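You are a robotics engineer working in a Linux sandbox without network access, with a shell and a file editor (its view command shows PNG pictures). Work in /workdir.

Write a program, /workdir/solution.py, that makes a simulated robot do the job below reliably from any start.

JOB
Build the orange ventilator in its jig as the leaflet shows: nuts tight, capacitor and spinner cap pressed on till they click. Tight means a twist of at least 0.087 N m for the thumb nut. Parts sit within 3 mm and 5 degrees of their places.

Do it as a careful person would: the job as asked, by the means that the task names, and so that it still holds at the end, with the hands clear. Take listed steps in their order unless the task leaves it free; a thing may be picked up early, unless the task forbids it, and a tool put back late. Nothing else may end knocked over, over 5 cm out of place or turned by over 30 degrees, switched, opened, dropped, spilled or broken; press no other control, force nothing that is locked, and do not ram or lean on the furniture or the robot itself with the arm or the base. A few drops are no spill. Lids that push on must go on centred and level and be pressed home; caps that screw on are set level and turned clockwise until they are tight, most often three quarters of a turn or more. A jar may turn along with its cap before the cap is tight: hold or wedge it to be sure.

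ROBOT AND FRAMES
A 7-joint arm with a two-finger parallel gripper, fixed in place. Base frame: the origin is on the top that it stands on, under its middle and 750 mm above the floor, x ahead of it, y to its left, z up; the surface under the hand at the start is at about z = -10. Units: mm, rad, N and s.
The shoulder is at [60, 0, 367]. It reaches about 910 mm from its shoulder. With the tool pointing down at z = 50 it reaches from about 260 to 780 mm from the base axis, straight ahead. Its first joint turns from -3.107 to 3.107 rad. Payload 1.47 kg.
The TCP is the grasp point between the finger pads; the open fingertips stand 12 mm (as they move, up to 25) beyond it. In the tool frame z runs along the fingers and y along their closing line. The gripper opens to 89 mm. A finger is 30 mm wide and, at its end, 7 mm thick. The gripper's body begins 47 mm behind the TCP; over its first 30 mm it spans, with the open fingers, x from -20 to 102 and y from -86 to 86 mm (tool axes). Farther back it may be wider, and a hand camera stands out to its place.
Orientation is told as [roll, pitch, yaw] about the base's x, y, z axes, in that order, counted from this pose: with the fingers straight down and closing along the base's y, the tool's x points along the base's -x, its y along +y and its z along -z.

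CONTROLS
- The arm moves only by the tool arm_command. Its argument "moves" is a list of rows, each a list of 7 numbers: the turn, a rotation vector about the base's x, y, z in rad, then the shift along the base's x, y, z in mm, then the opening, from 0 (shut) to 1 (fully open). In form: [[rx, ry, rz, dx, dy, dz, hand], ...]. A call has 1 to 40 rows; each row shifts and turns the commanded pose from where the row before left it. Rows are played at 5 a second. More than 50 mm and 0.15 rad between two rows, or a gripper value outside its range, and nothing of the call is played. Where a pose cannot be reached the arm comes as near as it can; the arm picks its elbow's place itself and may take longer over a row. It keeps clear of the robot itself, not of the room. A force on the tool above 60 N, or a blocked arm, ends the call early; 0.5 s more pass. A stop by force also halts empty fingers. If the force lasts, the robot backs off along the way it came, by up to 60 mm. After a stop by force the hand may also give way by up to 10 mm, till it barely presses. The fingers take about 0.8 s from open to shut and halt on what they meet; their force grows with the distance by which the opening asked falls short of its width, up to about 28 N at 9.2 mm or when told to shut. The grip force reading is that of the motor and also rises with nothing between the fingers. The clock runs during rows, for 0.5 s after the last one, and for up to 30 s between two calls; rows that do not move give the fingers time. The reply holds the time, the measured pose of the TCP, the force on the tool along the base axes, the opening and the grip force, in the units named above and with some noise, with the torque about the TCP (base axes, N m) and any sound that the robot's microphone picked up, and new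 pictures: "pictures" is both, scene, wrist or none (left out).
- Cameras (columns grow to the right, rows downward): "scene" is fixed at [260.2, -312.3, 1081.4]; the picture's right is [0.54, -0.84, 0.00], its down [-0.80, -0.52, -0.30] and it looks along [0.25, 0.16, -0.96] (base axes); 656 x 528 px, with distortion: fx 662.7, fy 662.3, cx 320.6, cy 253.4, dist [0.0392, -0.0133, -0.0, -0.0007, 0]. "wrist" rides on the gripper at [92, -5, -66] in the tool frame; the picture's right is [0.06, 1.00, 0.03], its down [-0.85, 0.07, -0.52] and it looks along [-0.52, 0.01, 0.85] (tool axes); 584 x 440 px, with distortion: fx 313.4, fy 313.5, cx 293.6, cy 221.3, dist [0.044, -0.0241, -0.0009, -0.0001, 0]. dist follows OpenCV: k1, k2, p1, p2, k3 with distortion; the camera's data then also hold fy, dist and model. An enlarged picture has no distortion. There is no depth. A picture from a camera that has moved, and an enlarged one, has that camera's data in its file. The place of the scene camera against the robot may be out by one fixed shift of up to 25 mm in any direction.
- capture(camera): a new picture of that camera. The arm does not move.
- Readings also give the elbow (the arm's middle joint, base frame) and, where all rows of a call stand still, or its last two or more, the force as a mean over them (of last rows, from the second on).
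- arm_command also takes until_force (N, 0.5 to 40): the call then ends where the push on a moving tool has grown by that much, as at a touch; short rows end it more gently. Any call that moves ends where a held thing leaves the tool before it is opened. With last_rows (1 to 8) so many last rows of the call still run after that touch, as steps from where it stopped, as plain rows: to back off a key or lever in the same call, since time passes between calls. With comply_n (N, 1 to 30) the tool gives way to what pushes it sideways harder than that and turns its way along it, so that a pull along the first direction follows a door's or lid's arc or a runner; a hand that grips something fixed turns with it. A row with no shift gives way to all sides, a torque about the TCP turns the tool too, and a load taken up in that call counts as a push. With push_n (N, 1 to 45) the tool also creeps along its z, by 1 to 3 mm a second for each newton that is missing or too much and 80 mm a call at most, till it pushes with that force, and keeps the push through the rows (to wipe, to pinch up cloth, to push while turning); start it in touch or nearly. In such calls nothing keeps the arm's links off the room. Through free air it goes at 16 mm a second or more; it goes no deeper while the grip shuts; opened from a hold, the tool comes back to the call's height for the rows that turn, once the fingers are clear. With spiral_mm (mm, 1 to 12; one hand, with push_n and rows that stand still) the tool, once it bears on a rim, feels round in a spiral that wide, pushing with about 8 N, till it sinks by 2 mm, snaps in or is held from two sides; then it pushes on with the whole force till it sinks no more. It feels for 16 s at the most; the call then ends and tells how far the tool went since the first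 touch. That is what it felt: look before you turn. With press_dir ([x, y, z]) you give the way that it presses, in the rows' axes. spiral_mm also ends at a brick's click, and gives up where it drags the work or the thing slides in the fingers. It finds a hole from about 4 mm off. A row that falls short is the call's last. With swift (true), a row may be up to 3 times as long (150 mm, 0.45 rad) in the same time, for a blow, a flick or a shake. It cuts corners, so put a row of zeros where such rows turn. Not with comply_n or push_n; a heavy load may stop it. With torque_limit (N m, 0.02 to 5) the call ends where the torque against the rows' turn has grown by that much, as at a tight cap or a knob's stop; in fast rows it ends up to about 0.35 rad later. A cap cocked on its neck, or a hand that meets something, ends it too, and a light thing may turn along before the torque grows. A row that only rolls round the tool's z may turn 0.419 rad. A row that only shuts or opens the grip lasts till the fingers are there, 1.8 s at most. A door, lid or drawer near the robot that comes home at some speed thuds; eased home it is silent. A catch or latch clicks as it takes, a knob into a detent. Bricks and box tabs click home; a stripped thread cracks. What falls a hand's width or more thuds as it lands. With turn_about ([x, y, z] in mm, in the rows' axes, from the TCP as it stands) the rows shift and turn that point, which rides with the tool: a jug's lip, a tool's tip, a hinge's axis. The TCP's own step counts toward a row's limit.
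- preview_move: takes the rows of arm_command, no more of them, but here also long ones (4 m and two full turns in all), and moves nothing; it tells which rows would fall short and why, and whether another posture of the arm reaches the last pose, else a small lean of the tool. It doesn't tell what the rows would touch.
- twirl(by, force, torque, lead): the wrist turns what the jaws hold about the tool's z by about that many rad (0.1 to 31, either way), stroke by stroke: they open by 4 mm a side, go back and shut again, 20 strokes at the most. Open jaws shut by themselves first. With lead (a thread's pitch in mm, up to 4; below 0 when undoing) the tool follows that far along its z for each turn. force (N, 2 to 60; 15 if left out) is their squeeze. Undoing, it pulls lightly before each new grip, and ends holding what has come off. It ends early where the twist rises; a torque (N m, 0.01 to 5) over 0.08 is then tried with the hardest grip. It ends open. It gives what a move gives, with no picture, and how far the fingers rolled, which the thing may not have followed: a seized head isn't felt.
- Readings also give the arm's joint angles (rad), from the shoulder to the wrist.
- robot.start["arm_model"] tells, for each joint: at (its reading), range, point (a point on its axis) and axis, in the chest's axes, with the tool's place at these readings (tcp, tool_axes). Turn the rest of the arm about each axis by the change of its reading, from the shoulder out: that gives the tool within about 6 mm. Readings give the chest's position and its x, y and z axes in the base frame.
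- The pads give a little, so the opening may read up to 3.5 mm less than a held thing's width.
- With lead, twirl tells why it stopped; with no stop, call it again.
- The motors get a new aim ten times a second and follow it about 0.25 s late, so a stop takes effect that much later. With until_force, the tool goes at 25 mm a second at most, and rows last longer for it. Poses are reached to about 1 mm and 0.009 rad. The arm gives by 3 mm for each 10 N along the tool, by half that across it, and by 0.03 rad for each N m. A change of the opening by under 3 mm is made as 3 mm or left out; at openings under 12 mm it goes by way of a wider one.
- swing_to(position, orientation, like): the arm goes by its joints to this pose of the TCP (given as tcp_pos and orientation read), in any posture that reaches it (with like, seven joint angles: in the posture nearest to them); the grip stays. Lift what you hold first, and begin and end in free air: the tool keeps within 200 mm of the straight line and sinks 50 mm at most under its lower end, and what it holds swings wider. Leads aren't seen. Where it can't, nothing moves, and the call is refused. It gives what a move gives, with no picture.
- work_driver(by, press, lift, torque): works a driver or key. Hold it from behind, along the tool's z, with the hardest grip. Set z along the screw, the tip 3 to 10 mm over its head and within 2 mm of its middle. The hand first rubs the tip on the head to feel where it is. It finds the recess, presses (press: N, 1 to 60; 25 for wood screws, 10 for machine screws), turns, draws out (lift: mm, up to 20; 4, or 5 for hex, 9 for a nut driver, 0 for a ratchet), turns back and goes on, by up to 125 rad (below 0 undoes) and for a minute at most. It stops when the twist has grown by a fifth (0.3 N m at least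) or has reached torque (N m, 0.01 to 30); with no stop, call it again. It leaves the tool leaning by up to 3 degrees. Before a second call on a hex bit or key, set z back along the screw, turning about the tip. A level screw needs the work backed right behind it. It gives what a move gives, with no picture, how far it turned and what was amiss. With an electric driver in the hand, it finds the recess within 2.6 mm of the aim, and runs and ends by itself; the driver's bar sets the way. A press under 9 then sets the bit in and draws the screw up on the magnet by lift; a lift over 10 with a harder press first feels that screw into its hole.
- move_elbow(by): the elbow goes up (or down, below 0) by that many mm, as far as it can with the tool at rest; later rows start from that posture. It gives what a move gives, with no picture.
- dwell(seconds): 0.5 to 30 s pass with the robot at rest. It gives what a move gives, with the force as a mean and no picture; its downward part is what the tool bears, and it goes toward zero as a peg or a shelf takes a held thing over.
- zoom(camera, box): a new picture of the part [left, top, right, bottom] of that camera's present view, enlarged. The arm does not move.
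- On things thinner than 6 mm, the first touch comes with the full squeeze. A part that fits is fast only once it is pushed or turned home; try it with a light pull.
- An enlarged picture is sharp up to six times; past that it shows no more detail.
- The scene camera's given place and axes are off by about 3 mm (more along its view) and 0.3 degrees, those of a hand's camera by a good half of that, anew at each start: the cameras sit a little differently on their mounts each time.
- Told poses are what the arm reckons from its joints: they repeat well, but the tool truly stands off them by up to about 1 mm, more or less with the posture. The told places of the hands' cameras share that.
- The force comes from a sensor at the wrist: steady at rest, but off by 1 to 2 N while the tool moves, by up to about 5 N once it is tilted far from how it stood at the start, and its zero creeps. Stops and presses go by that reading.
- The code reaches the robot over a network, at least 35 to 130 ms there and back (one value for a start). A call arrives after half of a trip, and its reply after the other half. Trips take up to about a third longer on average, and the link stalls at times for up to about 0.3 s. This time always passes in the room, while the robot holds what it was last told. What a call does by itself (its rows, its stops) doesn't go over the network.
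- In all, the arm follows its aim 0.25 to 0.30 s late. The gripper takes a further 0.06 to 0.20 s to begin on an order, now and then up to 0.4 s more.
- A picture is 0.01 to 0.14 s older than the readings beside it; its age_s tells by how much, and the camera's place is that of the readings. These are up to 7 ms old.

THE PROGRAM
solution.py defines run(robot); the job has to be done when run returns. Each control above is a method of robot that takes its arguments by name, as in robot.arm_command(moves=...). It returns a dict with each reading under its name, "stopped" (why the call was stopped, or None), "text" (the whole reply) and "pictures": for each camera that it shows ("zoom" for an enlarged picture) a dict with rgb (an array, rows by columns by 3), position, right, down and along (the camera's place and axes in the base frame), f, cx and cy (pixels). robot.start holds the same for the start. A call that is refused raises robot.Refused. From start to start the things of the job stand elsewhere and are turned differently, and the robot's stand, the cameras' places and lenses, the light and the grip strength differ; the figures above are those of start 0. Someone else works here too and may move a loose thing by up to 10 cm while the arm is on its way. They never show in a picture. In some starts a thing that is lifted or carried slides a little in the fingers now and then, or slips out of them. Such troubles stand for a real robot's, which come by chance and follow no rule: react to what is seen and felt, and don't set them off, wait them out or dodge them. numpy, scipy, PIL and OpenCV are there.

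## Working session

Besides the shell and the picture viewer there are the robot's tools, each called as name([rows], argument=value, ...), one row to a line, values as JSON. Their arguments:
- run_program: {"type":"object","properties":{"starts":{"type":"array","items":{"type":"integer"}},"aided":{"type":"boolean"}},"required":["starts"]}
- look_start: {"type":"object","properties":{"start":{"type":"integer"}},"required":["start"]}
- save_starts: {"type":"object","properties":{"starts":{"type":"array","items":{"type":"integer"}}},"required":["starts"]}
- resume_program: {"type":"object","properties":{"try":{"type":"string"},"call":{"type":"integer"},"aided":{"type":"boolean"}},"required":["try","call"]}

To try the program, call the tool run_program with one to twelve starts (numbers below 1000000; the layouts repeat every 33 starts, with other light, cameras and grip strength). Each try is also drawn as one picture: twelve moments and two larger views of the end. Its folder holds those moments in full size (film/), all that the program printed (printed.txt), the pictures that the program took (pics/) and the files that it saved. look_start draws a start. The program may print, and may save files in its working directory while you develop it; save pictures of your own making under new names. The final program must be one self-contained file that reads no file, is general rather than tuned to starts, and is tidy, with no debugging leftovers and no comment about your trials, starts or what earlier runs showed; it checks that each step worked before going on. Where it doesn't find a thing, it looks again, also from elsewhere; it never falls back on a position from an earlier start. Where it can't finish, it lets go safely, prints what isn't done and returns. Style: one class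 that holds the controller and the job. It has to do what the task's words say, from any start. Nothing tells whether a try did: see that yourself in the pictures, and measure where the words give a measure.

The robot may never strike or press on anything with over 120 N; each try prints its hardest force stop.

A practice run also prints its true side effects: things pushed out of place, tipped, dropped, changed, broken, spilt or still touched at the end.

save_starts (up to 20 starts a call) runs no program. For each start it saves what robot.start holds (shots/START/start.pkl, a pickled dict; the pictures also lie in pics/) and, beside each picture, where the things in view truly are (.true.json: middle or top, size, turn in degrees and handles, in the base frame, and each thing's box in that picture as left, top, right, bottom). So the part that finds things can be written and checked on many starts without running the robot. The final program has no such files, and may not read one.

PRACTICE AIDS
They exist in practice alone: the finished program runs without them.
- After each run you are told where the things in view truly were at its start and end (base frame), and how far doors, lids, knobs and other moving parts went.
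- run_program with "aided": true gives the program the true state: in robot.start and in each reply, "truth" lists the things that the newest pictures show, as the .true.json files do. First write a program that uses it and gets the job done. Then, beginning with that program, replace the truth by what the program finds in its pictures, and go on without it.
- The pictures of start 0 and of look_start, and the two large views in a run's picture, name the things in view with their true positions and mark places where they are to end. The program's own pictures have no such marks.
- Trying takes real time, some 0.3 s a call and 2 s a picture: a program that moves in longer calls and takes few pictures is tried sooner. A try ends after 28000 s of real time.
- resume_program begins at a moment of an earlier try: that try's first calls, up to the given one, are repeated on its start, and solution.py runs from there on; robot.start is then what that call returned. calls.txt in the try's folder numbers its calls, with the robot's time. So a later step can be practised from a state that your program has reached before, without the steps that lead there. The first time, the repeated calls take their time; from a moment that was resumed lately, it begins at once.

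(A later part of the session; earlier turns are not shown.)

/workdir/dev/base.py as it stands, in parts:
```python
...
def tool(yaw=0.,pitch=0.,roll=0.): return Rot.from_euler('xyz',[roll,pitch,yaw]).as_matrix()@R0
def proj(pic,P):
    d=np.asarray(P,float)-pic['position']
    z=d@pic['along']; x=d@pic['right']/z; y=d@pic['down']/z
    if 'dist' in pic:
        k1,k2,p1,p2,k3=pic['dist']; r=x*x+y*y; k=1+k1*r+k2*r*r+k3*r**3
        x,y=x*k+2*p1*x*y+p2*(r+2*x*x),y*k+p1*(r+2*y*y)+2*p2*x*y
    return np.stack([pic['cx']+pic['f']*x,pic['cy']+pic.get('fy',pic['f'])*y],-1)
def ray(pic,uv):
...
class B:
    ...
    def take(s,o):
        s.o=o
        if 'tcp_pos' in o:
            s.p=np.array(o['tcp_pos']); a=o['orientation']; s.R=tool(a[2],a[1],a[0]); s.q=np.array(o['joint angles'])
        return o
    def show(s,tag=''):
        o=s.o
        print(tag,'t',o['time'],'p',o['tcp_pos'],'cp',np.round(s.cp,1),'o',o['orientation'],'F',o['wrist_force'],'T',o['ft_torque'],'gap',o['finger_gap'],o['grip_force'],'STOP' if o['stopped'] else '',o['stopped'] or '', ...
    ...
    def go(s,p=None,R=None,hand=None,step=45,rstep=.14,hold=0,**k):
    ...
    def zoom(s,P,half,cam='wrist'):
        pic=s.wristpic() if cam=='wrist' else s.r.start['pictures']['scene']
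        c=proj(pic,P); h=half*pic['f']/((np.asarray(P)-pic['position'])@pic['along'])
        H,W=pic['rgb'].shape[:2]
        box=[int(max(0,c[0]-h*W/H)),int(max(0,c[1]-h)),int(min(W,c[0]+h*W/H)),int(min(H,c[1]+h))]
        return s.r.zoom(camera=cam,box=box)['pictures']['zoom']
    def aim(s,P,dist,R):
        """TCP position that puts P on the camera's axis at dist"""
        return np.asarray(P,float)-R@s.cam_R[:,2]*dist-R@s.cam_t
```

```bash
cd /workdir; cat > dev/mont.py <<'E'
import sys,glob
from PIL import Image, ImageDraw
def mont(fs,out,cols=3,w=None):
    ims=[Image.open(f).convert('RGB') for f in fs]
    if w: ims=[im.resize((w,int(im.height*w/im.width)),Image.LANCZOS) for im in ims]
    cw=max(i.width for i in ims); ch=max(i.height for i in ims)
    W=Image.new('RGB',(cw*min(cols,len(ims)),ch*((len(ims)+cols-1)//cols)))
    for i,(im,f) in enumerate(zip(ims,fs)):
        ImageDraw.Draw(im).text((3,3),f.split('/')[-1][:-4],fill=(255,255,0))
        W.paste(im,((i%cols)*cw,(i//cols)*ch))
    W.save(out)
if __name__=='__main__':
    mont(sys.argv[3:],'tmp/m1.png',int(sys.argv[1]),int(sys.argv[2]) or None)
E
ls runs/003_start3/pics/*zoom.png; python3 dev/mont.py 3 0 $(ls runs/003_start3/pics/*zoom.png | head -12)
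```

```text
runs/003_start3/pics/004_zoom.png
runs/003_start3/pics/009_zoom.png
runs/003_start3/pics/013_zoom.png
runs/003_start3/pics/018_zoom.png
runs/003_start3/pics/023_zoom.png
runs/003_start3/pics/027_zoom.png
runs/003_start3/pics/032_zoom.png
runs/003_start3/pics/037_zoom.png
runs/003_start3/pics/038_zoom.png
runs/003_start3/pics/043_zoom.png
runs/003_start3/pics/047_zoom.png
runs/003_start3/pics/052_zoom.png
runs/003_start3/pics/056_zoom.png
```

View /workdir/tmp/m1.png

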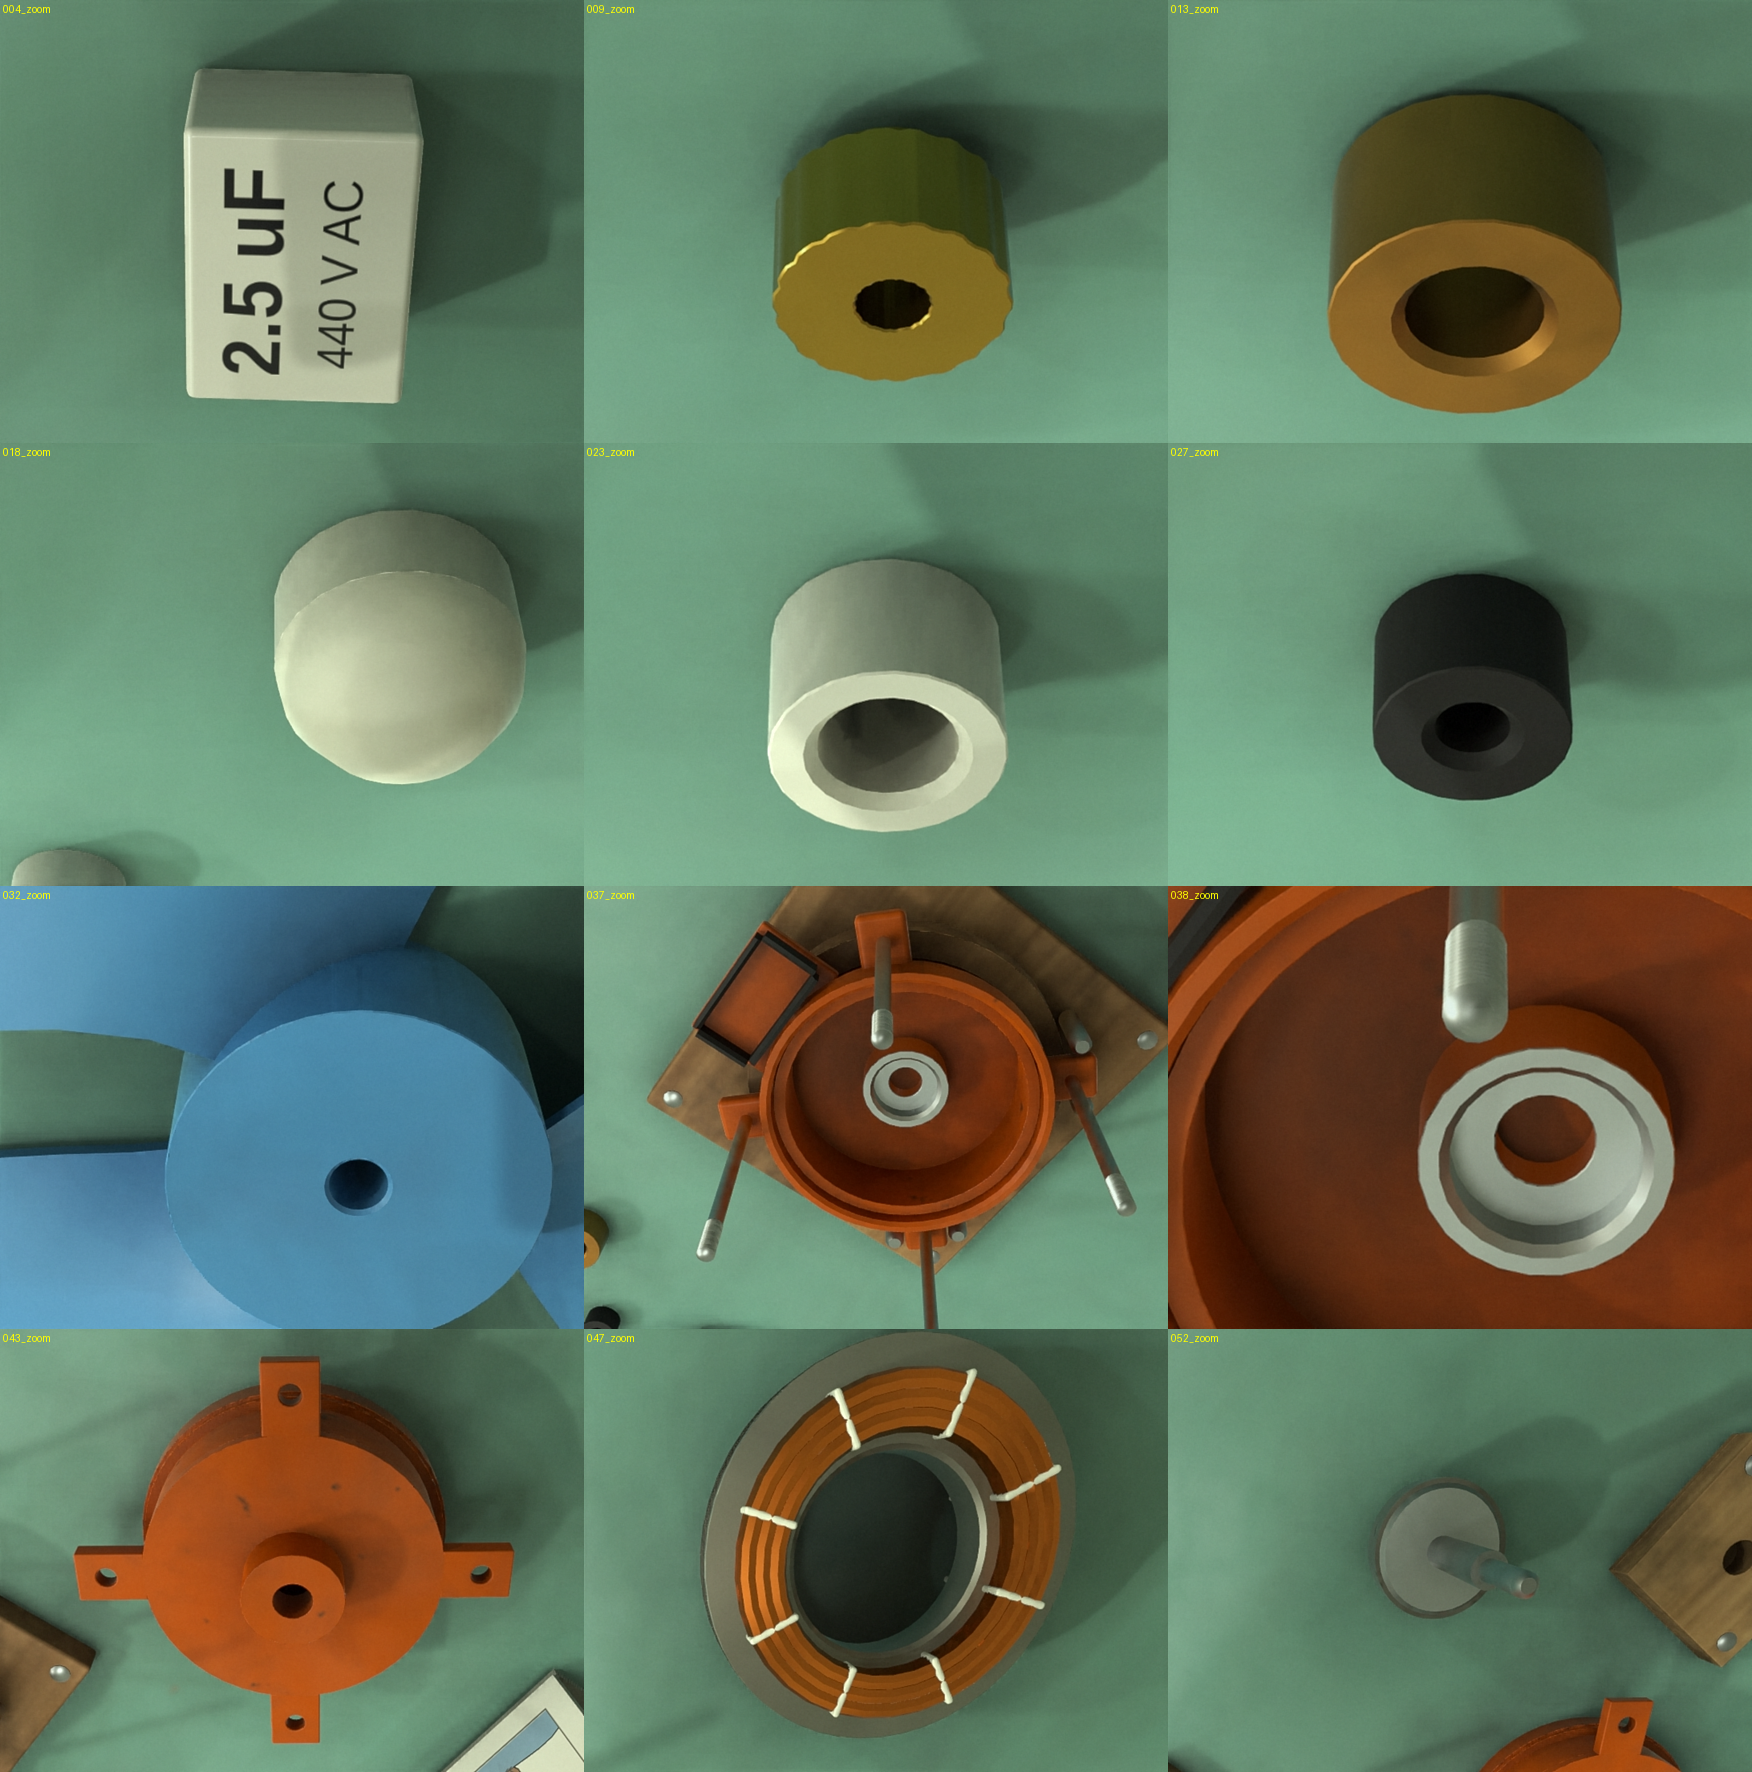

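```bash
cd /workdir; cat >> dev/base.py <<'E'
    def phi(s):
        x=s.cR[:,0]; y=s.cR[:,1]
        return np.arctan2(y[1],y[0])+np.pi/2
    def travel(s,p,phi,pitch=0.,hand=None,zs=190,**k):
        """phi: bearing of camera from the TCP; pitch>0 leans the hand's top toward the camera's side"""
        w=lambda a:(a+np.pi)%(2*np.pi)-np.pi
        if hand is not None: s.hand=hand
        a0=np.arctan2(s.cp[1],s.cp[0]); a1=np.arctan2(p[1],p[0]); f0=s.phi()
        psi0=w(f0-a0)
        if abs(psi0)>2.5 and psi0*s.q[6]>0: psi0-=np.sign(psi0)*2*np.pi
        psi1=w(phi-a1); f0=a0+psi0; f1=a1+psi1
        pit0=np.arcsin(-s.cR[2,0])
        RR=lambda f,t: tool(f+np.pi,-t)
        way=[([s.cp[0],s.cp[1],max(s.cp[2],zs)],s.cR)]
        r0=np.hypot(*s.cp[:2]); r1=np.hypot(*p[:2]); n=int(np.ceil(max(abs(f1-f0)/.42,np.linalg.norm(np.array(p[:2])-s.cp[:2])/130,1)))
        for t in np.arange(1,n+1)/n:
            a=a0+(a1-a0)*t; r=r0+(r1-r0)*t
            way.append(([r*np.cos(a),r*np.sin(a),max(s.cp[2],zs)*(1-t)+t*max(p[2],zs)],RR(f0+(f1-f0)*t,pit0+(pitch-pit0)*t)))
        way.append((p,RR(f1,pitch)))
        rows=[]
        for P,R in way:
            rows+=s.rows(P,R,s.hand); s.cp=np.array(P,float); s.cR=R
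        for i in range(0,len(rows),40):
            o=s.take(s.r.arm_command(moves=[[float(x) for x in r] for r in rows[i:i+40]],**(k if i+40>=len(rows) else {})))
        if np.linalg.norm(s.p-s.cp)>4: print('SHORT',o['text']); s.cp=s.p.copy(); s.cR=s.R.copy()
        return o
E
cat > dev/e1.py <<'E'
def run(robot):
    b=B(robot); T=robot.start['truth']; t0=time.time()
    def th(n,i=0): return np.array([t for t in T if t['name']==n][i]['centre'])
    b.travel([400,-380,50],np.pi/2+.3); b.show('above'); print(b.o['text'])
    for h in [1,.75,.5,.35,.25,.15,0]:
        b.go([400,-380,35],hand=h,hold=5,pictures='wrist'); b.show('h%.2f'%h)
        b.go([400,-380,0],until_force=3,step=2); b.show('touch')
        if h==1: print(b.o['text'])
        b.take(robot.dwell(seconds=.5)); b.show('dwell')
    b.go([400,-380,35],hand=1,hold=3); b.show('back')
    for d in [.2,.2,.5,-.2,-.2,-.5,1,-1]:
        b.go(b.cp+[d,d,0]); b.show('fine %.1f'%d)
    print('real',time.time()-t0); t0=time.time()
    jig=np.array([529,-108,35.])
    def look(name,P,half,dist,phi,pitch=0,extra=()):
        R=tool(phi+np.pi,-pitch); p=b.aim(P,dist,R)
        b.travel(p,phi,pitch); b.show(name); print(b.q)
        b.zoom(P,half)
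        for Q,h in extra: b.zoom(Q,h)
    for phi in [-2.4,-1.2,0.,1.3,2.5]:
        look('jig',jig+[0,0,15],75,240,phi,0)
    look('jigtop',jig,75,270,-2.4,-.45)
    print('real',time.time()-t0); t0=time.time()
    for phi in [2.8,1.5]:
        look('front',th('front shell'),62,220,phi,0.35)
    look('fronttop',th('front shell'),62,240,1.5,-0.45)
    look('stator',th('wound stator'),45,200,.5,0.55)
    look('stator',th('wound stator'),50,240,.5,-0.45)
    look('rotor',th('motor rotor'),70,290,-2.0,0.6,[(th('motor rotor')+[0,0,45],25),(th('motor rotor')-[0,0,40],28)])
    look('imp',th('fan impeller'),80,230,-1.7,0.5)
    look('imp',th('fan impeller'),95,250,-1.7,-0.45)
    print('real',time.time()-t0); t0=time.time()
E
cat dev/base.py dev/e1.py > solution.py
```

```text
(no output)
```

run_program(starts=[3], aided=true)

```text
start 3: the program ran to its end; ended at 121 s after 63 calls; force stops 0; side effects: none; picture: runs/004_start3/film.png
truly, at the start (base frame, mm): bronze bush middle [428.0, -226.0, 3.0], turned -41.0 degrees; bronze bush middle [594.0, -240.0, 3.0], turned 41.0 degrees; wound stator middle [261.0, 201.0, 14.0], turned 70.0 degrees; motor rotor middle [359.0, -5.0, 56.0], turned 95.0 degrees; nylon spacer middle [571.0, -341.0, 2.0], turned -157.0 degrees; front shell middle [475.0, 61.0, 20.0], turned 42.0 degrees; black grommet middle [277.0, -147.0, 1.0], turned 93.0 degrees; black grommet middle [643.0, -243.0, 1.0], turned -59.0 degrees; black grommet middle [632.0, -325.0, 1.0], turned 20.0 degrees; black grommet middle [519.0, -240.0, 1.0], turned 29.0 degrees; fan impeller middle [732.0, -184.0, 7.0], turned -49.0 degrees; thumb nut middle [432.0, -307.0, 3.0], turned 157.0 degrees; thumb nut middle [380.0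, -162.0, 3.0], turned -173.0 degrees; thumb nut middle [224.0, -32.0, 3.0], turned 177.0 degrees; thumb nut middle [546.0, -417.0, 3.0], turned -92.0 degrees; run capacitor middle [335.0, -214.0, 5.0], turned -6.0 degrees
truly, at the end (base frame, mm): bronze bush middle [428.0, -226.0, 3.0], turned -41.0 degrees; bronze bush middle [594.0, -240.0, 3.0], turned 41.0 degrees; wound stator middle [261.0, 201.0, 14.0], turned 70.0 degrees; motor rotor middle [359.0, -5.0, 56.0], turned 95.0 degrees; nylon spacer middle [571.0, -341.0, 2.0], turned -157.0 degrees; front shell middle [475.0, 61.0, 20.0], turned 42.0 degrees; black grommet middle [277.0, -147.0, 1.0], turned 93.0 degrees; black grommet middle [643.0, -243.0, 1.0], turned -59.0 degrees; black grommet middle [632.0, -325.0, 1.0], turned 20.0 degrees; black grommet middle [519.0, -240.0, 1.0], turned 29.0 degrees; fan impeller middle [732.0, -184.0, 7.0], turned -49.0 degrees; thumb nut middle [432.0, -307.0, 3.0], turned 157.0 degrees; thumb nut middle [380.0, -162.0, 3.0], turned -173.0 degrees; thumb nut middle [224.0, -32.0, 3.0], turned 177.0 degrees; thumb nut middle [546.0, -417.0, 3.0], turned -92.0 degrees; run capacitor middle [335.0, -214.0, 5.0], turned -6.0 degrees
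.7 p [483.8, 120.0, 132.3] cp [483.8 120.  132.3] o [-0.002, -0.353, -1.642] F [-0.3, 0.6, 0.0] T [-0.06, -0.03, 0.01] gap 88.9 0.1   
[ 0.161  0.365  0.243  2.187 -0.545  0.845 -0.688]
fronttop t 101.2 p [481.3, 23.1, 158.1] cp [480.6  24.2 158.4] o [0.005, 0.456, -1.64] F [-0.2, -0.3, -0.1] T [0.05, -0.02, -0.01] gap 88.9 0.1   
[-0.304  0.188  0.192  2.388  0.679  0.705 -2.169]
stator t 105.1 p [319.9, 225.1, 98.8] cp [318.6 225.2  99.5] o [0.002, -0.55, -2.636] F [-0.5, 0.5, 0.4] T [-0.04, -0.08, 0.06] gap 88.9 0.0   
[ 0.127  0.508  0.541  2.194 -0.187  1.066  0.314]
SHORT time: 109.1
tcp_pos: [244.7, 182.3, 189.4]
orientation: [0.004, 0.33, -2.644]
wrist_force: [0.3, 0.2, -0.3]
ft_torque: [0.01, 0.03, 0.0]
finger_gap: 88.9
grip_force: 0.0
joint angles: [1.11, -0.808, -0.532, 3.163, -0.92, 0.555, 0.927]
elbow: [3.0, -173.9, 602.0]
out of reach, approached as far as the arm can: row 11 (row 11: joint 4 at its end (1 is at the shoulder); short by 12.0 mm and 0.122 rad)
joints allow a turn about the tool's z of: [2.094, -4.189]
chest position: [0.0, -0.1, 367.0]
chest axes: [[1.0, 0.0, 0.0], [0.0, 1.0, 0.0], [0.0, 0.0, 1.0]]
stator t 109.1 p [244.7, 182.3, 189.4] cp [244.7 182.3 189.4] o [0.004, 0.33, -2.644] F [0.3, 0.2, -0.3] T [0.01, 0.03, 0.0] gap 88.9 0.0   
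[ 1.11  -0.808 -0.532  3.163 -0.92   0.555  0.927]
rotor t 115.0 p [288.6, -134.7, 179.5] cp [ 288.4 -133.9  179. ] o [0.003, -0.602, 1.142] F [0.1, 0.1, -0.1] T [0.01, 0.0, 0.01] gap 88.9 0.0   
[ 0.344 -0.723 -1.398  2.784 -0.239  0.841  1.304]
SHORT time: 118.6
tcp_pos: [692.1, -260.0, 190.0]
orientation: [-0.005, -0.51, 1.428]
wrist_force: [0.0, 0.2, -0.5]
ft_torque: [0.03, 0.01, 0.01]
finger_gap: 88.9
grip_force: 0.0
joint angles: [2.436, -1.36, -2.365, 0.422, -0.269, 1.613, 1.29]
elbow: [308.0, -163.0, 392.0]
out of reach, approached as far as the arm can: row 13 (row 13: the arm is stretched; short by 23.0 mm and 0.017 rad)
joints allow a turn about the tool's z of: [1.92, -4.363]
chest position: [0.0, -0.1, 367.0]
chest axes: [[1.0, 0.0001, 0.0], [-0.0001, 1.0, 0.0], [0.0, 0.0, 1.0]]
imp t 118.6 p [692.1, -260.0, 190.0] cp [ 692.1 -260.   190. ] o [-0.005, -0.51, 1.428] F [0.0, 0.2, -0.5] T [0.03, 0.01, 0.01] gap 88.9 0.0   
[ 2.436 -1.36  -2.365  0.422 -0.269  1.613  1.29 ]
imp t 121.4 p [727.4, -147.1, 155.5] cp [ 728.  -147.3  155.4] o [0.0, 0.456, 1.44] F [-0.4, 0.7, 0.2] T [-0.07, -0.04, 0.02] gap 88.9 0.1   
[ 2.723 -1.087 -2.484  1.063 -1.068  1.353  2.037]
real 17.65453863143921
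```

```bash
cd /workdir; head -75 runs/004_start3/printed.txt | cut -c1-220; ls runs/004_start3/pics/*.png | tr '\n' ' ' | sed 's,runs/004_start3/pics/,,g'; python3 dev/mont.py 4 480 $(ls runs/004_start3/pics/*zoom.png)
```

```text
above t 9.4 p [401.6, -381.7, 51.6] cp [ 400. -380.   50.] o [0.002, -0.002, -1.276] F [0.2, -0.1, 0.1] T [0.01, 0.04, 0.01] gap 88.9 0.1   
time: 9.4
tcp_pos: [401.6, -381.7, 51.6]
orientation: [0.002, -0.002, -1.276]
wrist_force: [0.2, -0.1, 0.1]
ft_torque: [0.01, 0.04, 0.01]
finger_gap: 88.9
grip_force: 0.1
joint angles: [-0.712, 0.639, -0.12, 2.053, 0.166, 0.457, -2.824]
elbow: [220.1, -146.0, 571.0]
joints allow a turn about the tool's z of: [6.283, -1.047]
chest position: [0.0, -0.1, 367.0]
chest axes: [[1.0, 0.0, 0.0], [0.0, 1.0, 0.0], [0.0, 0.0, 1.0]]
h1.00 t 11.2 p [400.5, -380.9, 35.7] cp [ 400. -380.   35.] o [0.002, 0.0, -1.276] F [0.1, 0.1, 0.0] T [-0.01, 0.02, 0.0] gap 88.9 0.1   
touch t 15.1 p [401.1, -381.4, 8.3] cp [ 401.1 -381.4    8.3] o [0.002, 0.0, -1.276] F [0.1, 0.1, 0.4] T [0.01, 0.05, 0.0] gap 88.9 0.0 STOP stopped in row 16: the force on the tool changed by as much as was asked; the c
time: 15.1
tcp_pos: [401.1, -381.4, 8.3]
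orientation: [0.002, 0.0, -1.276]
wrist_force: [0.1, 0.1, 0.4]
ft_torque: [0.01, 0.05, 0.0]
finger_gap: 88.9
grip_force: 0.0
joint angles: [-0.792, 0.75, -0.044, 2.018, 0.084, 0.375, -2.766]
elbow: [226.0, -171.1, 546.0]
joints allow a turn about the tool's z of: [6.283, -1.047]
chest position: [0.0, -0.1, 367.0]
chest axes: [[1.0, 0.0, 0.0], [0.0, 1.0, 0.0], [0.0, 0.0, 1.0]]
stopped in row 16: the force on the tool changed by as much as was asked; the commanded pose now lies on the row's line, as far along as the tool got
dwell t 16.1 p [400.8, -380.5, 8.6] cp [ 401.1 -381.4    8.3] o [0.002, 0.0, -1.276] F [0.0, -0.1, 0.2] T [0.04, 0.02, 0.01] gap 88.9 0.0   
h0.75 t 17.9 p [399.4, -379.3, 35.0] cp [ 400. -380.   35.] o [0.002, 0.0, -1.276] F [0.1, 0.0, -0.2] T [0.01, 0.01, -0.01] gap 66.8 0.1   
touch t 21.0 p [400.0, -379.7, 15.8] cp [ 400.  -379.7   15.8] o [0.002, 0.0, -1.276] F [0.1, 0.1, 0.6] T [0.03, 0.01, -0.01] gap 66.8 0.0 STOP stopped in row 12: the force on the tool changed by as much as was asked; th
dwell t 22.0 p [400.0, -379.8, 15.8] cp [ 400.  -379.7   15.8] o [0.002, 0.0, -1.276] F [0.2, 0.1, 0.5] T [0.02, 0.02, -0.01] gap 66.8 0.1   
h0.50 t 23.8 p [399.0, -379.3, 34.6] cp [ 400. -380.   35.] o [0.002, 0.0, -1.276] F [0.0, -0.1, -0.1] T [0.02, 0.01, 0.0] gap 44.1 0.0   
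touch t 26.4 p [399.6, -380.0, 20.1] cp [ 399.6 -380.    20.1] o [0.002, 0.0, -1.276] F [0.0, -0.3, 0.3] T [0.02, 0.0, 0.01] gap 44.1 0.1 STOP stopped in row 10: the force on the tool changed by as much as was asked; the
dwell t 27.4 p [399.6, -380.0, 20.1] cp [ 399.6 -380.    20.1] o [0.002, 0.0, -1.276] F [0.0, -0.2, 0.2] T [0.02, 0.0, 0.0] gap 44.1 0.0   
h0.35 t 29.2 p [400.1, -379.8, 34.9] cp [ 400. -380.   35.] o [0.002, 0.0, -1.276] F [0.0, 0.0, -0.2] T [-0.01, 0.0, 0.0] gap 30.8 0.1   
touch t 31.6 p [399.9, -379.5, 21.0] cp [ 399.9 -379.5   21. ] o [0.0, 0.0, -1.276] F [-0.1, 0.0, 0.4] T [0.02, 0.0, -0.01] gap 30.8 0.3 STOP stopped in row 9: the force on the tool changed by as much as was asked; the c
dwell t 32.7 p [399.9, -379.6, 21.0] cp [ 399.9 -379.5   21. ] o [0.002, 0.0, -1.276] F [-0.1, 0.1, 0.2] T [0.02, 0.0, -0.01] gap 30.8 0.1   
h0.25 t 34.5 p [400.3, -380.3, 35.2] cp [ 400. -380.   35.] o [0.002, 0.0, -1.276] F [-0.1, 0.0, -0.2] T [0.01, -0.01, -0.01] gap 22.0 0.1   
touch t 36.9 p [400.4, -380.4, 21.5] cp [ 400.4 -380.4   21.5] o [0.0, 0.0, -1.276] F [-0.1, 0.2, 0.5] T [0.01, 0.0, 0.0] gap 22.0 0.0 STOP stopped in row 9: the force on the tool changed by as much as was asked; the com
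dwell t 38.0 p [400.4, -380.5, 21.5] cp [ 400.4 -380.4   21.5] o [0.002, 0.0, -1.276] F [-0.1, 0.1, 0.0] T [0.01, 0.0, 0.0] gap 22.0 0.1   
h0.15 t 39.8 p [399.4, -379.9, 35.0] cp [ 400. -380.   35.] o [0.002, 0.0, -1.276] F [0.0, 0.0, -0.1] T [0.0, 0.0, 0.0] gap 12.9 0.0   
touch t 42.2 p [399.9, -380.3, 21.6] cp [ 399.9 -380.3   21.6] o [0.0, 0.0, -1.276] F [-0.1, 0.1, 0.2] T [0.01, -0.02, 0.0] gap 12.9 0.0 STOP stopped in row 9: the force on the tool changed by as much as was asked; the c
dwell t 43.3 p [399.9, -380.3, 21.6] cp [ 399.9 -380.3   21.6] o [0.0, 0.0, -1.276] F [0.0, 0.0, 0.1] T [0.02, 0.01, 0.0] gap 12.9 0.0   
h0.00 t 45.1 p [399.5, -379.8, 34.5] cp [ 400. -380.   35.] o [0.0, 0.0, -1.276] F [-0.1, -0.2, -0.1] T [0.03, -0.01, 0.0] gap 0.0 21.8   
touch t 47.5 p [399.5, -379.5, 20.6] cp [ 399.5 -379.5   20.6] o [0.0, 0.0, -1.276] F [-0.1, -0.2, 0.3] T [0.0, -0.02, 0.0] gap 0.0 22.0 STOP stopped in row 9: the force on the tool changed by as much as was asked; the c
dwell t 48.6 p [399.5, -379.5, 20.6] cp [ 399.5 -379.5   20.6] o [0.0, 0.0, -1.276] F [0.0, 0.1, 0.1] T [-0.01, -0.02, 0.0] gap 0.0 22.3   
back t 50.0 p [399.9, -379.8, 35.4] cp [ 400. -380.   35.] o [0.002, -0.002, -1.276] F [0.2, -0.1, -0.1] T [0.02, 0.03, 0.0] gap 88.9 0.0   
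fine 0.2 t 50.8 p [400.0, -379.8, 35.4] cp [ 400.2 -379.8   35. ] o [0.002, -0.003, -1.276] F [0.2, 0.0, -0.1] T [0.01, 0.03, 0.0] gap 88.9 0.1   
fine 0.2 t 51.6 p [399.9, -379.8, 35.4] cp [ 400.4 -379.6   35. ] o [0.002, -0.003, -1.276] F [0.2, -0.1, -0.2] T [0.03, 0.04, 0.0] gap 88.9 0.1   
fine 0.5 t 52.4 p [401.2, -379.4, 35.4] cp [ 400.9 -379.1   35. ] o [0.002, -0.003, -1.276] F [0.1, -0.1, -0.1] T [0.03, 0.02, 0.0] gap 88.9 0.1   
fine -0.2 t 53.2 p [401.1, -379.4, 35.3] cp [ 400.7 -379.3   35. ] o [0.002, -0.003, -1.276] F [0.2, -0.1, -0.2] T [0.02, 0.03, 0.0] gap 88.9 0.0   
fine -0.2 t 54.0 p [401.1, -379.4, 35.4] cp [ 400.5 -379.5   35. ] o [0.002, -0.003, -1.276] F [0.1, -0.1, -0.2] T [0.02, 0.02, 0.0] gap 88.9 0.1   
fine -0.5 t 54.9 p [400.1, -379.8, 35.2] cp [ 400. -380.   35.] o [0.002, -0.003, -1.276] F [0.1, 0.0, -0.1] T [0.01, 0.02, 0.0] gap 88.9 0.1   
fine 1.0 t 55.6 p [401.3, -379.6, 35.2] cp [ 401. -379.   35.] o [0.002, -0.003, -1.276] F [0.0, 0.0, -0.1] T [0.0, 0.01, 0.0] gap 88.9 0.0   
fine -1.0 t 56.5 p [400.0, -380.0, 35.0] cp [ 400. -380.   35.] o [0.002, -0.002, -1.276] F [0.0, 0.0, -0.2] T [0.0, 0.01, 0.0] gap 88.9 0.1   
real 25.236002206802368
jig t 64.7 p [501.9, -120.3, 190.2] cp [ 503.2 -120.5  190.5] o [-0.002, 0.0, 0.743] F [-0.1, -0.1, -0.3] T [0.02, -0.02, 0.0] gap 88.9 0.1   
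[ 0.093  0.178 -0.36   2.267  0.096  0.709  2.063]
jig t 67.5 p [530.7, -136.7, 190.3] cp [ 531.3 -136.6  190.5] o [0.002, 0.0, 1.939] F [-0.2, 0.0, 0.0] T [0.02, -0.03, 0.0] gap 88.9 0.0   
[-0.07   0.264 -0.22   2.14   0.082  0.747  0.86 ]
jig t 70.4 p [555.9, -116.2, 189.7] cp [ 556.5 -116.2  190.5] o [0.005, -0.002, -3.142] F [0.0, 0.2, -0.2] T [0.0, 0.0, -0.01] gap 88.9 0.0   
[-0.188  0.312 -0.042  2.063  0.01   0.768 -0.236]
jig t 73.9 p [543.2, -83.3, 190.5] cp [544.3 -83.7 190.5] o [0.003, -0.004, -1.843] F [-0.1, 0.0, -0.2] T [0.02, -0.01, 0.0] gap 88.9 0.0   
[-0.316  0.258  0.15   2.143 -0.063  0.74  -1.422]
jig t 76.8 p [510.8, -84.5, 190.3] cp [511.9 -85.  190.5] o [0.002, -0.002, -0.64] F [0.1, 0.1, 0.0] T [0.0, 0.02, -0.01] gap 88.9 0.0   
[-0.469  0.176  0.286  2.265 -0.075  0.707 -2.632]
jigtop t 85.0 p [547.0, -76.8, 204.6] cp [548.2 -77.4 203.4] o [0.004, 0.45, 0.742] F [-0.6, 0.4, 0.0] T [-0.04, -0.08, 0.04] gap 88.9 0.0   
[ 0.166  0.476 -0.218  1.773 -0.223  1.237  2.464]
real 12.413110256195068
front t 94.7 p [419.9, 87.9, 132.0] cp [421.9  87.6 129.4] o [-0.002, -0.354, -0.338] F [0.0, 0.3, -0.7] T [-0.04, -0.02, -0.03] gap 88.9 0.0   
[ 0.012  0.052  0.148  2.712 -1.223  0.187 -1.454]
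SHORT time: 98.7
tcp_pos: [483.8, 120.0, 132.3]
orientation: [-0.002, -0.353, -1.642]
000_scene.png 000_wrist.png 004_wrist.png 008_wrist.png 012_wrist.png 016_wrist.png 020_wrist.png 024_wrist.png 028_wrist.png 044_zoom.png 046_zoom.png 049_zoom.png 051_zoom.png 054_zoom.png 057_zoom.png 061_zoom.png 064_zoom.png 066_zoom.png 069_zoom.png 071_zoom.png 074_zoom.png 075_zoom.png 076_zoom.png 078_zoom.png 081_zoom.png 
```

View /workdir/tmp/m1.png

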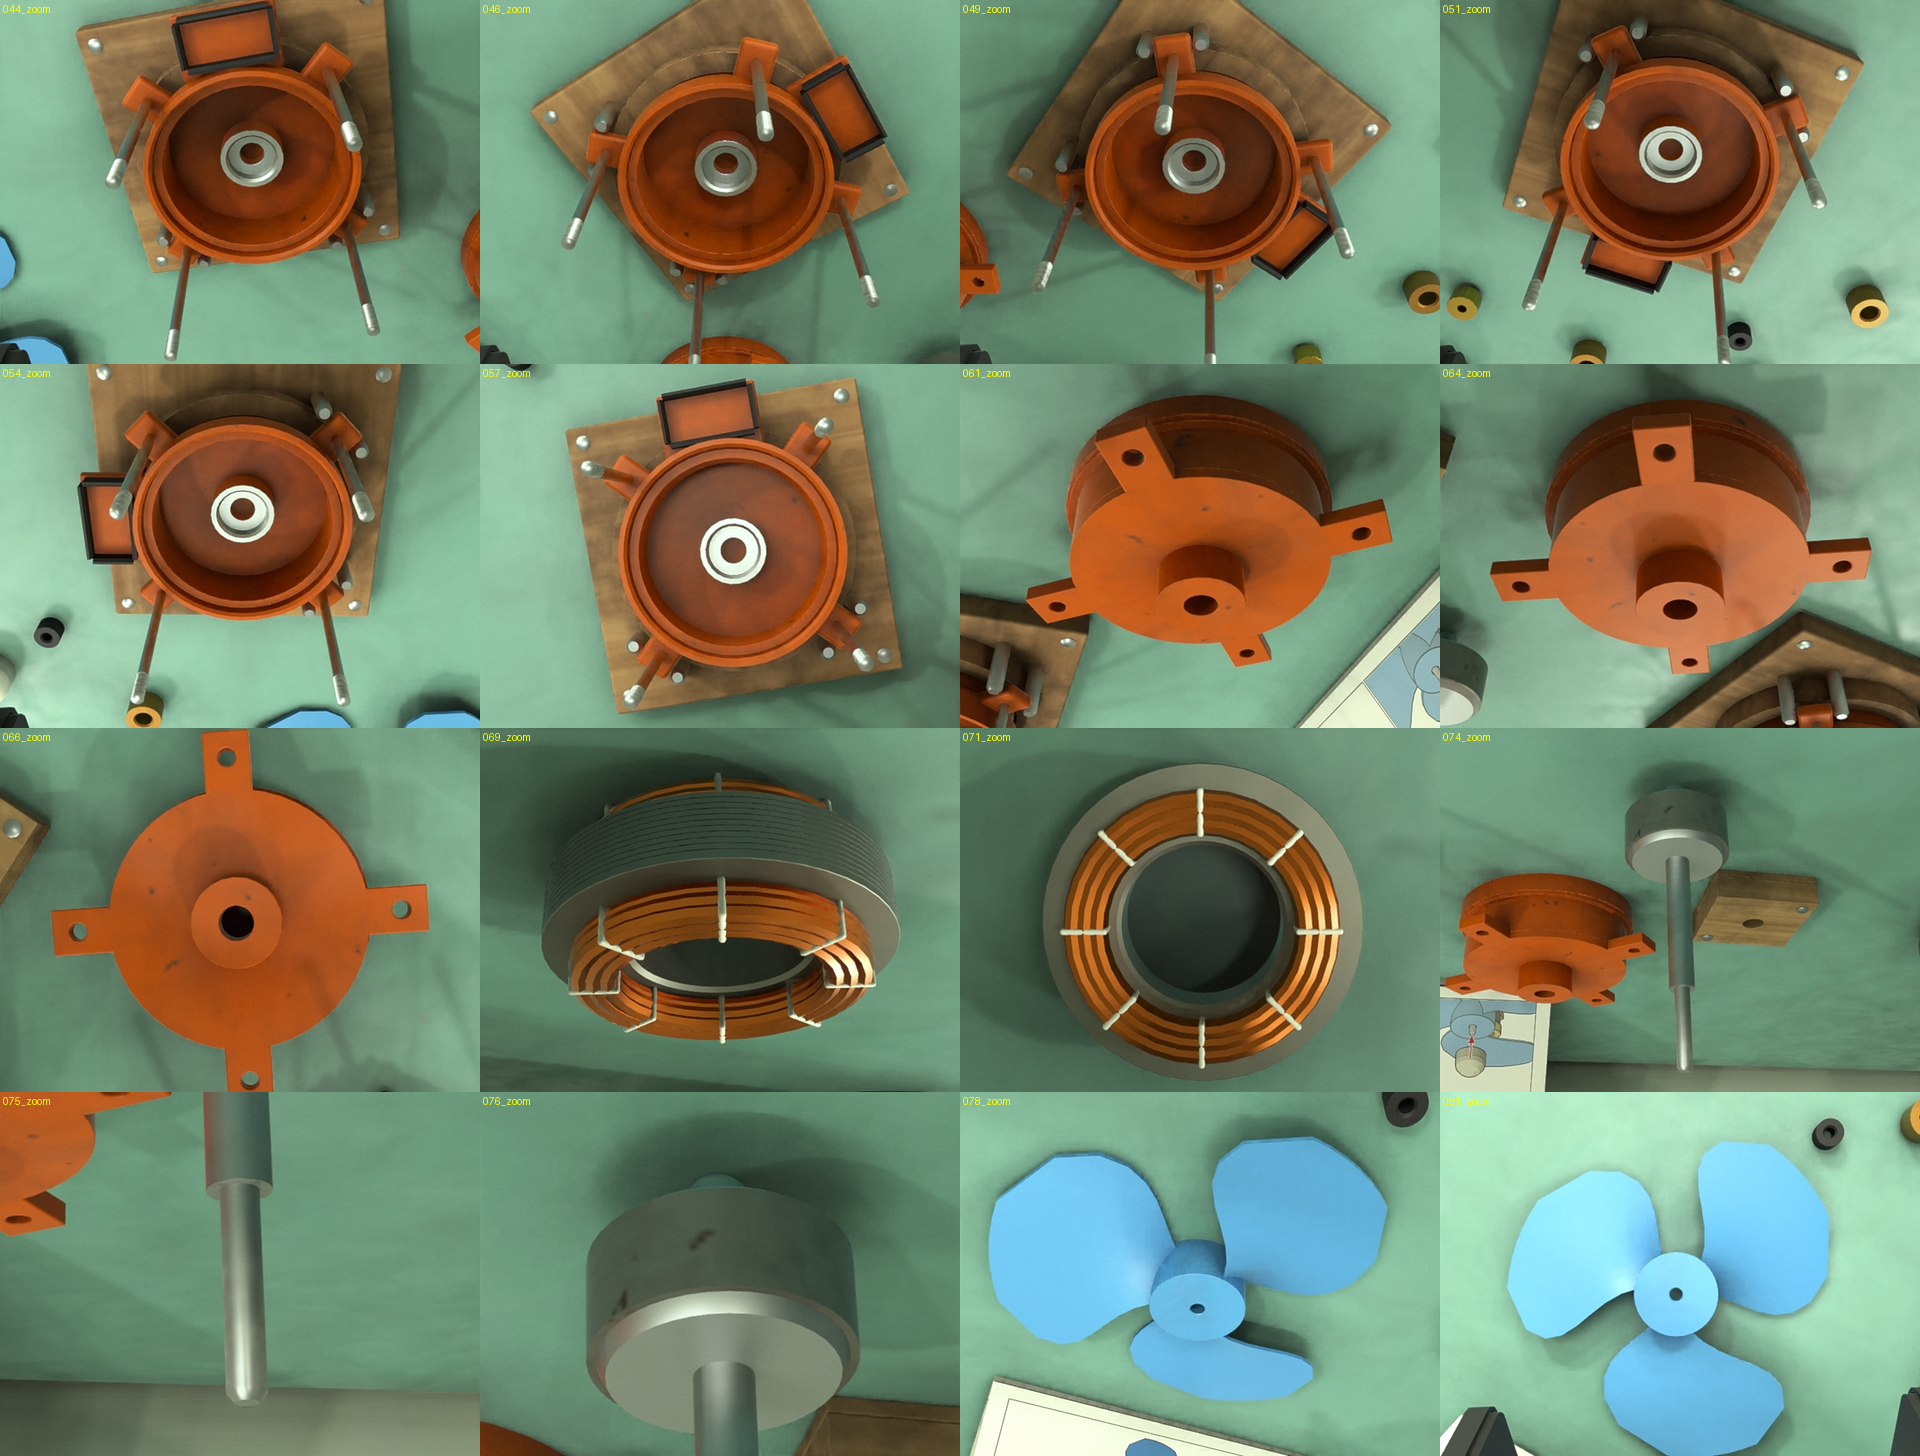

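```bash
cd /workdir; cat > dev/util.py <<'E'
import json,numpy as np,cv2,glob,sys
from PIL import Image
sys.path.insert(0,'/workdir/dev')
from base import proj,ray,onz
def load(path):
    path=path.replace('.png','')
    d=json.load(open(path+'.json'))
    for k in ('position','right','down','along','dist'):
        if k in d: d[k]=np.array(d[k],float)
    d['rgb']=np.array(Image.open(path+'.png').convert('RGB')); return d
def tri(obs):
    A=np.zeros((3,3)); b=np.zeros(3); L=[]
    for pic,uv in obs:
        d=ray(pic,uv); d/=np.linalg.norm(d); M=np.eye(3)-np.outer(d,d); A+=M; b+=M@pic['position']; L.append((M,pic['position']))
    P=np.linalg.solve(A,b); return P,[round(float(np.linalg.norm(M@(P-c))),2) for M,c in L]
def plane(pic,o,ex,ey,xr,yr,k):
    x=np.arange(xr[0],xr[1],1/k); y=np.arange(yr[1],yr[0],-1/k)
    P=np.asarray(o,float)+x[None,:,None]*np.asarray(ex,float)+y[:,None,None]*np.asarray(ey,float)
    uv=proj(pic,P).astype(np.float32); im=cv2.remap(pic['rgb'],uv[...,0],uv[...,1],cv2.INTER_CUBIC)
    return im
def grid(im,xr,yr,k,st=10):
    im=im.copy(); o=im.copy()
    for x in range(int(np.ceil(xr[0]/st))*st,int(xr[1]),st):
        u=int(round((x-xr[0])*k)); cv2.line(o,(u,0),(u,im.shape[0]),(255,255,255),1)
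    for y in range(int(np.ceil(yr[0]/st))*st,int(yr[1]),st):
        v=int(round((yr[1]-y)*k)); cv2.line(o,(0,v),(im.shape[1],v),(255,255,255),1)
    im=cv2.addWeighted(im,.7,o,.3,0)
    for x in range(int(np.ceil(xr[0]/st))*st,int(xr[1]),st): cv2.putText(im,str(x),(int((x-xr[0])*k)+2,12),0,.35,(255,255,0),1)
    for y in range(int(np.ceil(yr[0]/st))*st,int(yr[1]),st): cv2.putText(im,str(y),(2,int((yr[1]-y)*k)-2),0,.35,(255,255,0),1)
    return im
def save(im,name='tmp/m1.png'): Image.fromarray(np.ascontiguousarray(im)).save('/workdir/'+name)
E
cat > tmp/a.py <<'E'
import sys; sys.path.insert(0,'dev')
from util import *
from scipy.optimize import least_squares
from scipy.ndimage import map_coordinates, gaussian_filter
L=lambda n: load(f'runs/004_start3/pics/{n:03d}_zoom')
J=[L(n) for n in (44,46,49,51,54,57)]
k=584/480
def m(i,u,v): return J[i],((u-(i%4)*480)*k,(v-(i//4)*364)*k)
print('seat',tri([m(0,252,158),m(1,726,167),m(2,1194,165),m(3,1670,154),m(4,242,513),m(5,733,551)]))
print('hole',tri([m(0,252,153),m(1,726,163),m(2,1194,160),m(3,1670,149),m(4,242,509),m(5,733,550)]))
print('tipA',tri([m(0,353,143),m(1,1043-480+0,0)][:1]+[m(5,825,425)]))
print('tipB',tri([m(0,114,181),m(5,589,467)]))
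print('tipC',tri([m(0,172,355),m(5,631,697)]))
print('tipD',tri([m(0,374,329),m(5,866,661)]))
def fitc(pics,c,r,w0=6,show=True):
    x=np.array([*c,r],float); a=np.linspace(0,2*np.pi,120,endpoint=False)
    circ=lambda x,a: x[:3]+x[3]*np.stack([np.cos(a),np.sin(a),0*a],-1)
    for w in (w0,w0/2,2,1.5):
        obs=[]
        for p in pics:
            u=proj(p,circ(x,a)); t=proj(p,circ(x,a+.01))-u; n=np.stack([t[:,1],-t[:,0]],-1); n/=np.linalg.norm(n,axis=1)[:,None]
            s=np.arange(-w-1,w+1.01,.25); q=u[:,None]+s[None,:,None]*n[:,None]
            im=gaussian_filter(p['rgb'].astype(float),(.7,.7,0))
            v=np.stack([map_coordinates(im[...,c],[q[...,1],q[...,0]],order=1,mode='nearest') for c in range(3)],-1)
            g=np.linalg.norm(v[:,8:]-v[:,:-8],axis=-1); i=g.argmax(1); ok=(i>0)&(i<g.shape[1]-1)&(g.max(1)>6)
            obs.append((p,a[ok],(u+s[4:-4][i][:,None]*n)[ok],n[ok]))
        f=lambda x: np.concatenate([((proj(p,circ(x,aa))-uu)*nn).sum(1) for p,aa,uu,nn in obs])
        res=least_squares(f,x,loss='cauchy',f_scale=.7); x=res.x
    if show: print(np.round(x,2),len(res.fun),'med',np.median(abs(res.fun)).round(2))
    return x
if __name__=='__main__':
    c=tri([m(0,252,158),m(1,726,167),m(2,1194,165),m(3,1670,154),m(4,242,513),m(5,733,551)])[0]
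    x=fitc(J,c,14.5)
    xr=(-85,85); ims=[]
    for z in (x[2],36): ims.append(grid(plane(J[5],[x[0],x[1],z],[1,0,0],[0,1,0],xr,xr,4),xr,xr,4))
    print('rim',tri([m(0,252,166),m(1,726,172),m(2,1193,174),m(3,1670,160),m(4,243,520),m(5,735,552)]))
    save(np.hstack(ims))
E
python3 tmp/a.py
```

```text
seat (array([ 525.83715254, -104.74742661,   26.40771144]), [0.6, 0.85, 0.74, 0.56, 0.13, 1.89])
hole (array([ 525.84197377, -104.73719899,   21.72166359]), [0.69, 0.73, 0.66, 0.37, 0.28, 1.69])
tipA (array([ 474.09934047, -106.88269199,   99.44995341]), [0.08, 0.08])
tipB (array([ 530.38951602, -155.93503034,   99.90756923]), [0.01, 0.01])
tipC (array([578.08804622, -99.97317691, 101.76900243]), [0.26, 0.26])
tipD (array([522.51918935, -50.40431476, 100.37745587]), [0.17, 0.17])
[ 525.63 -105.     27.57   13.98] 602 med 0.52
rim (array([ 525.79494434, -104.51295214,   33.22813519]), [0.38, 1.72, 1.13, 0.68, 0.3, 2.16])
```

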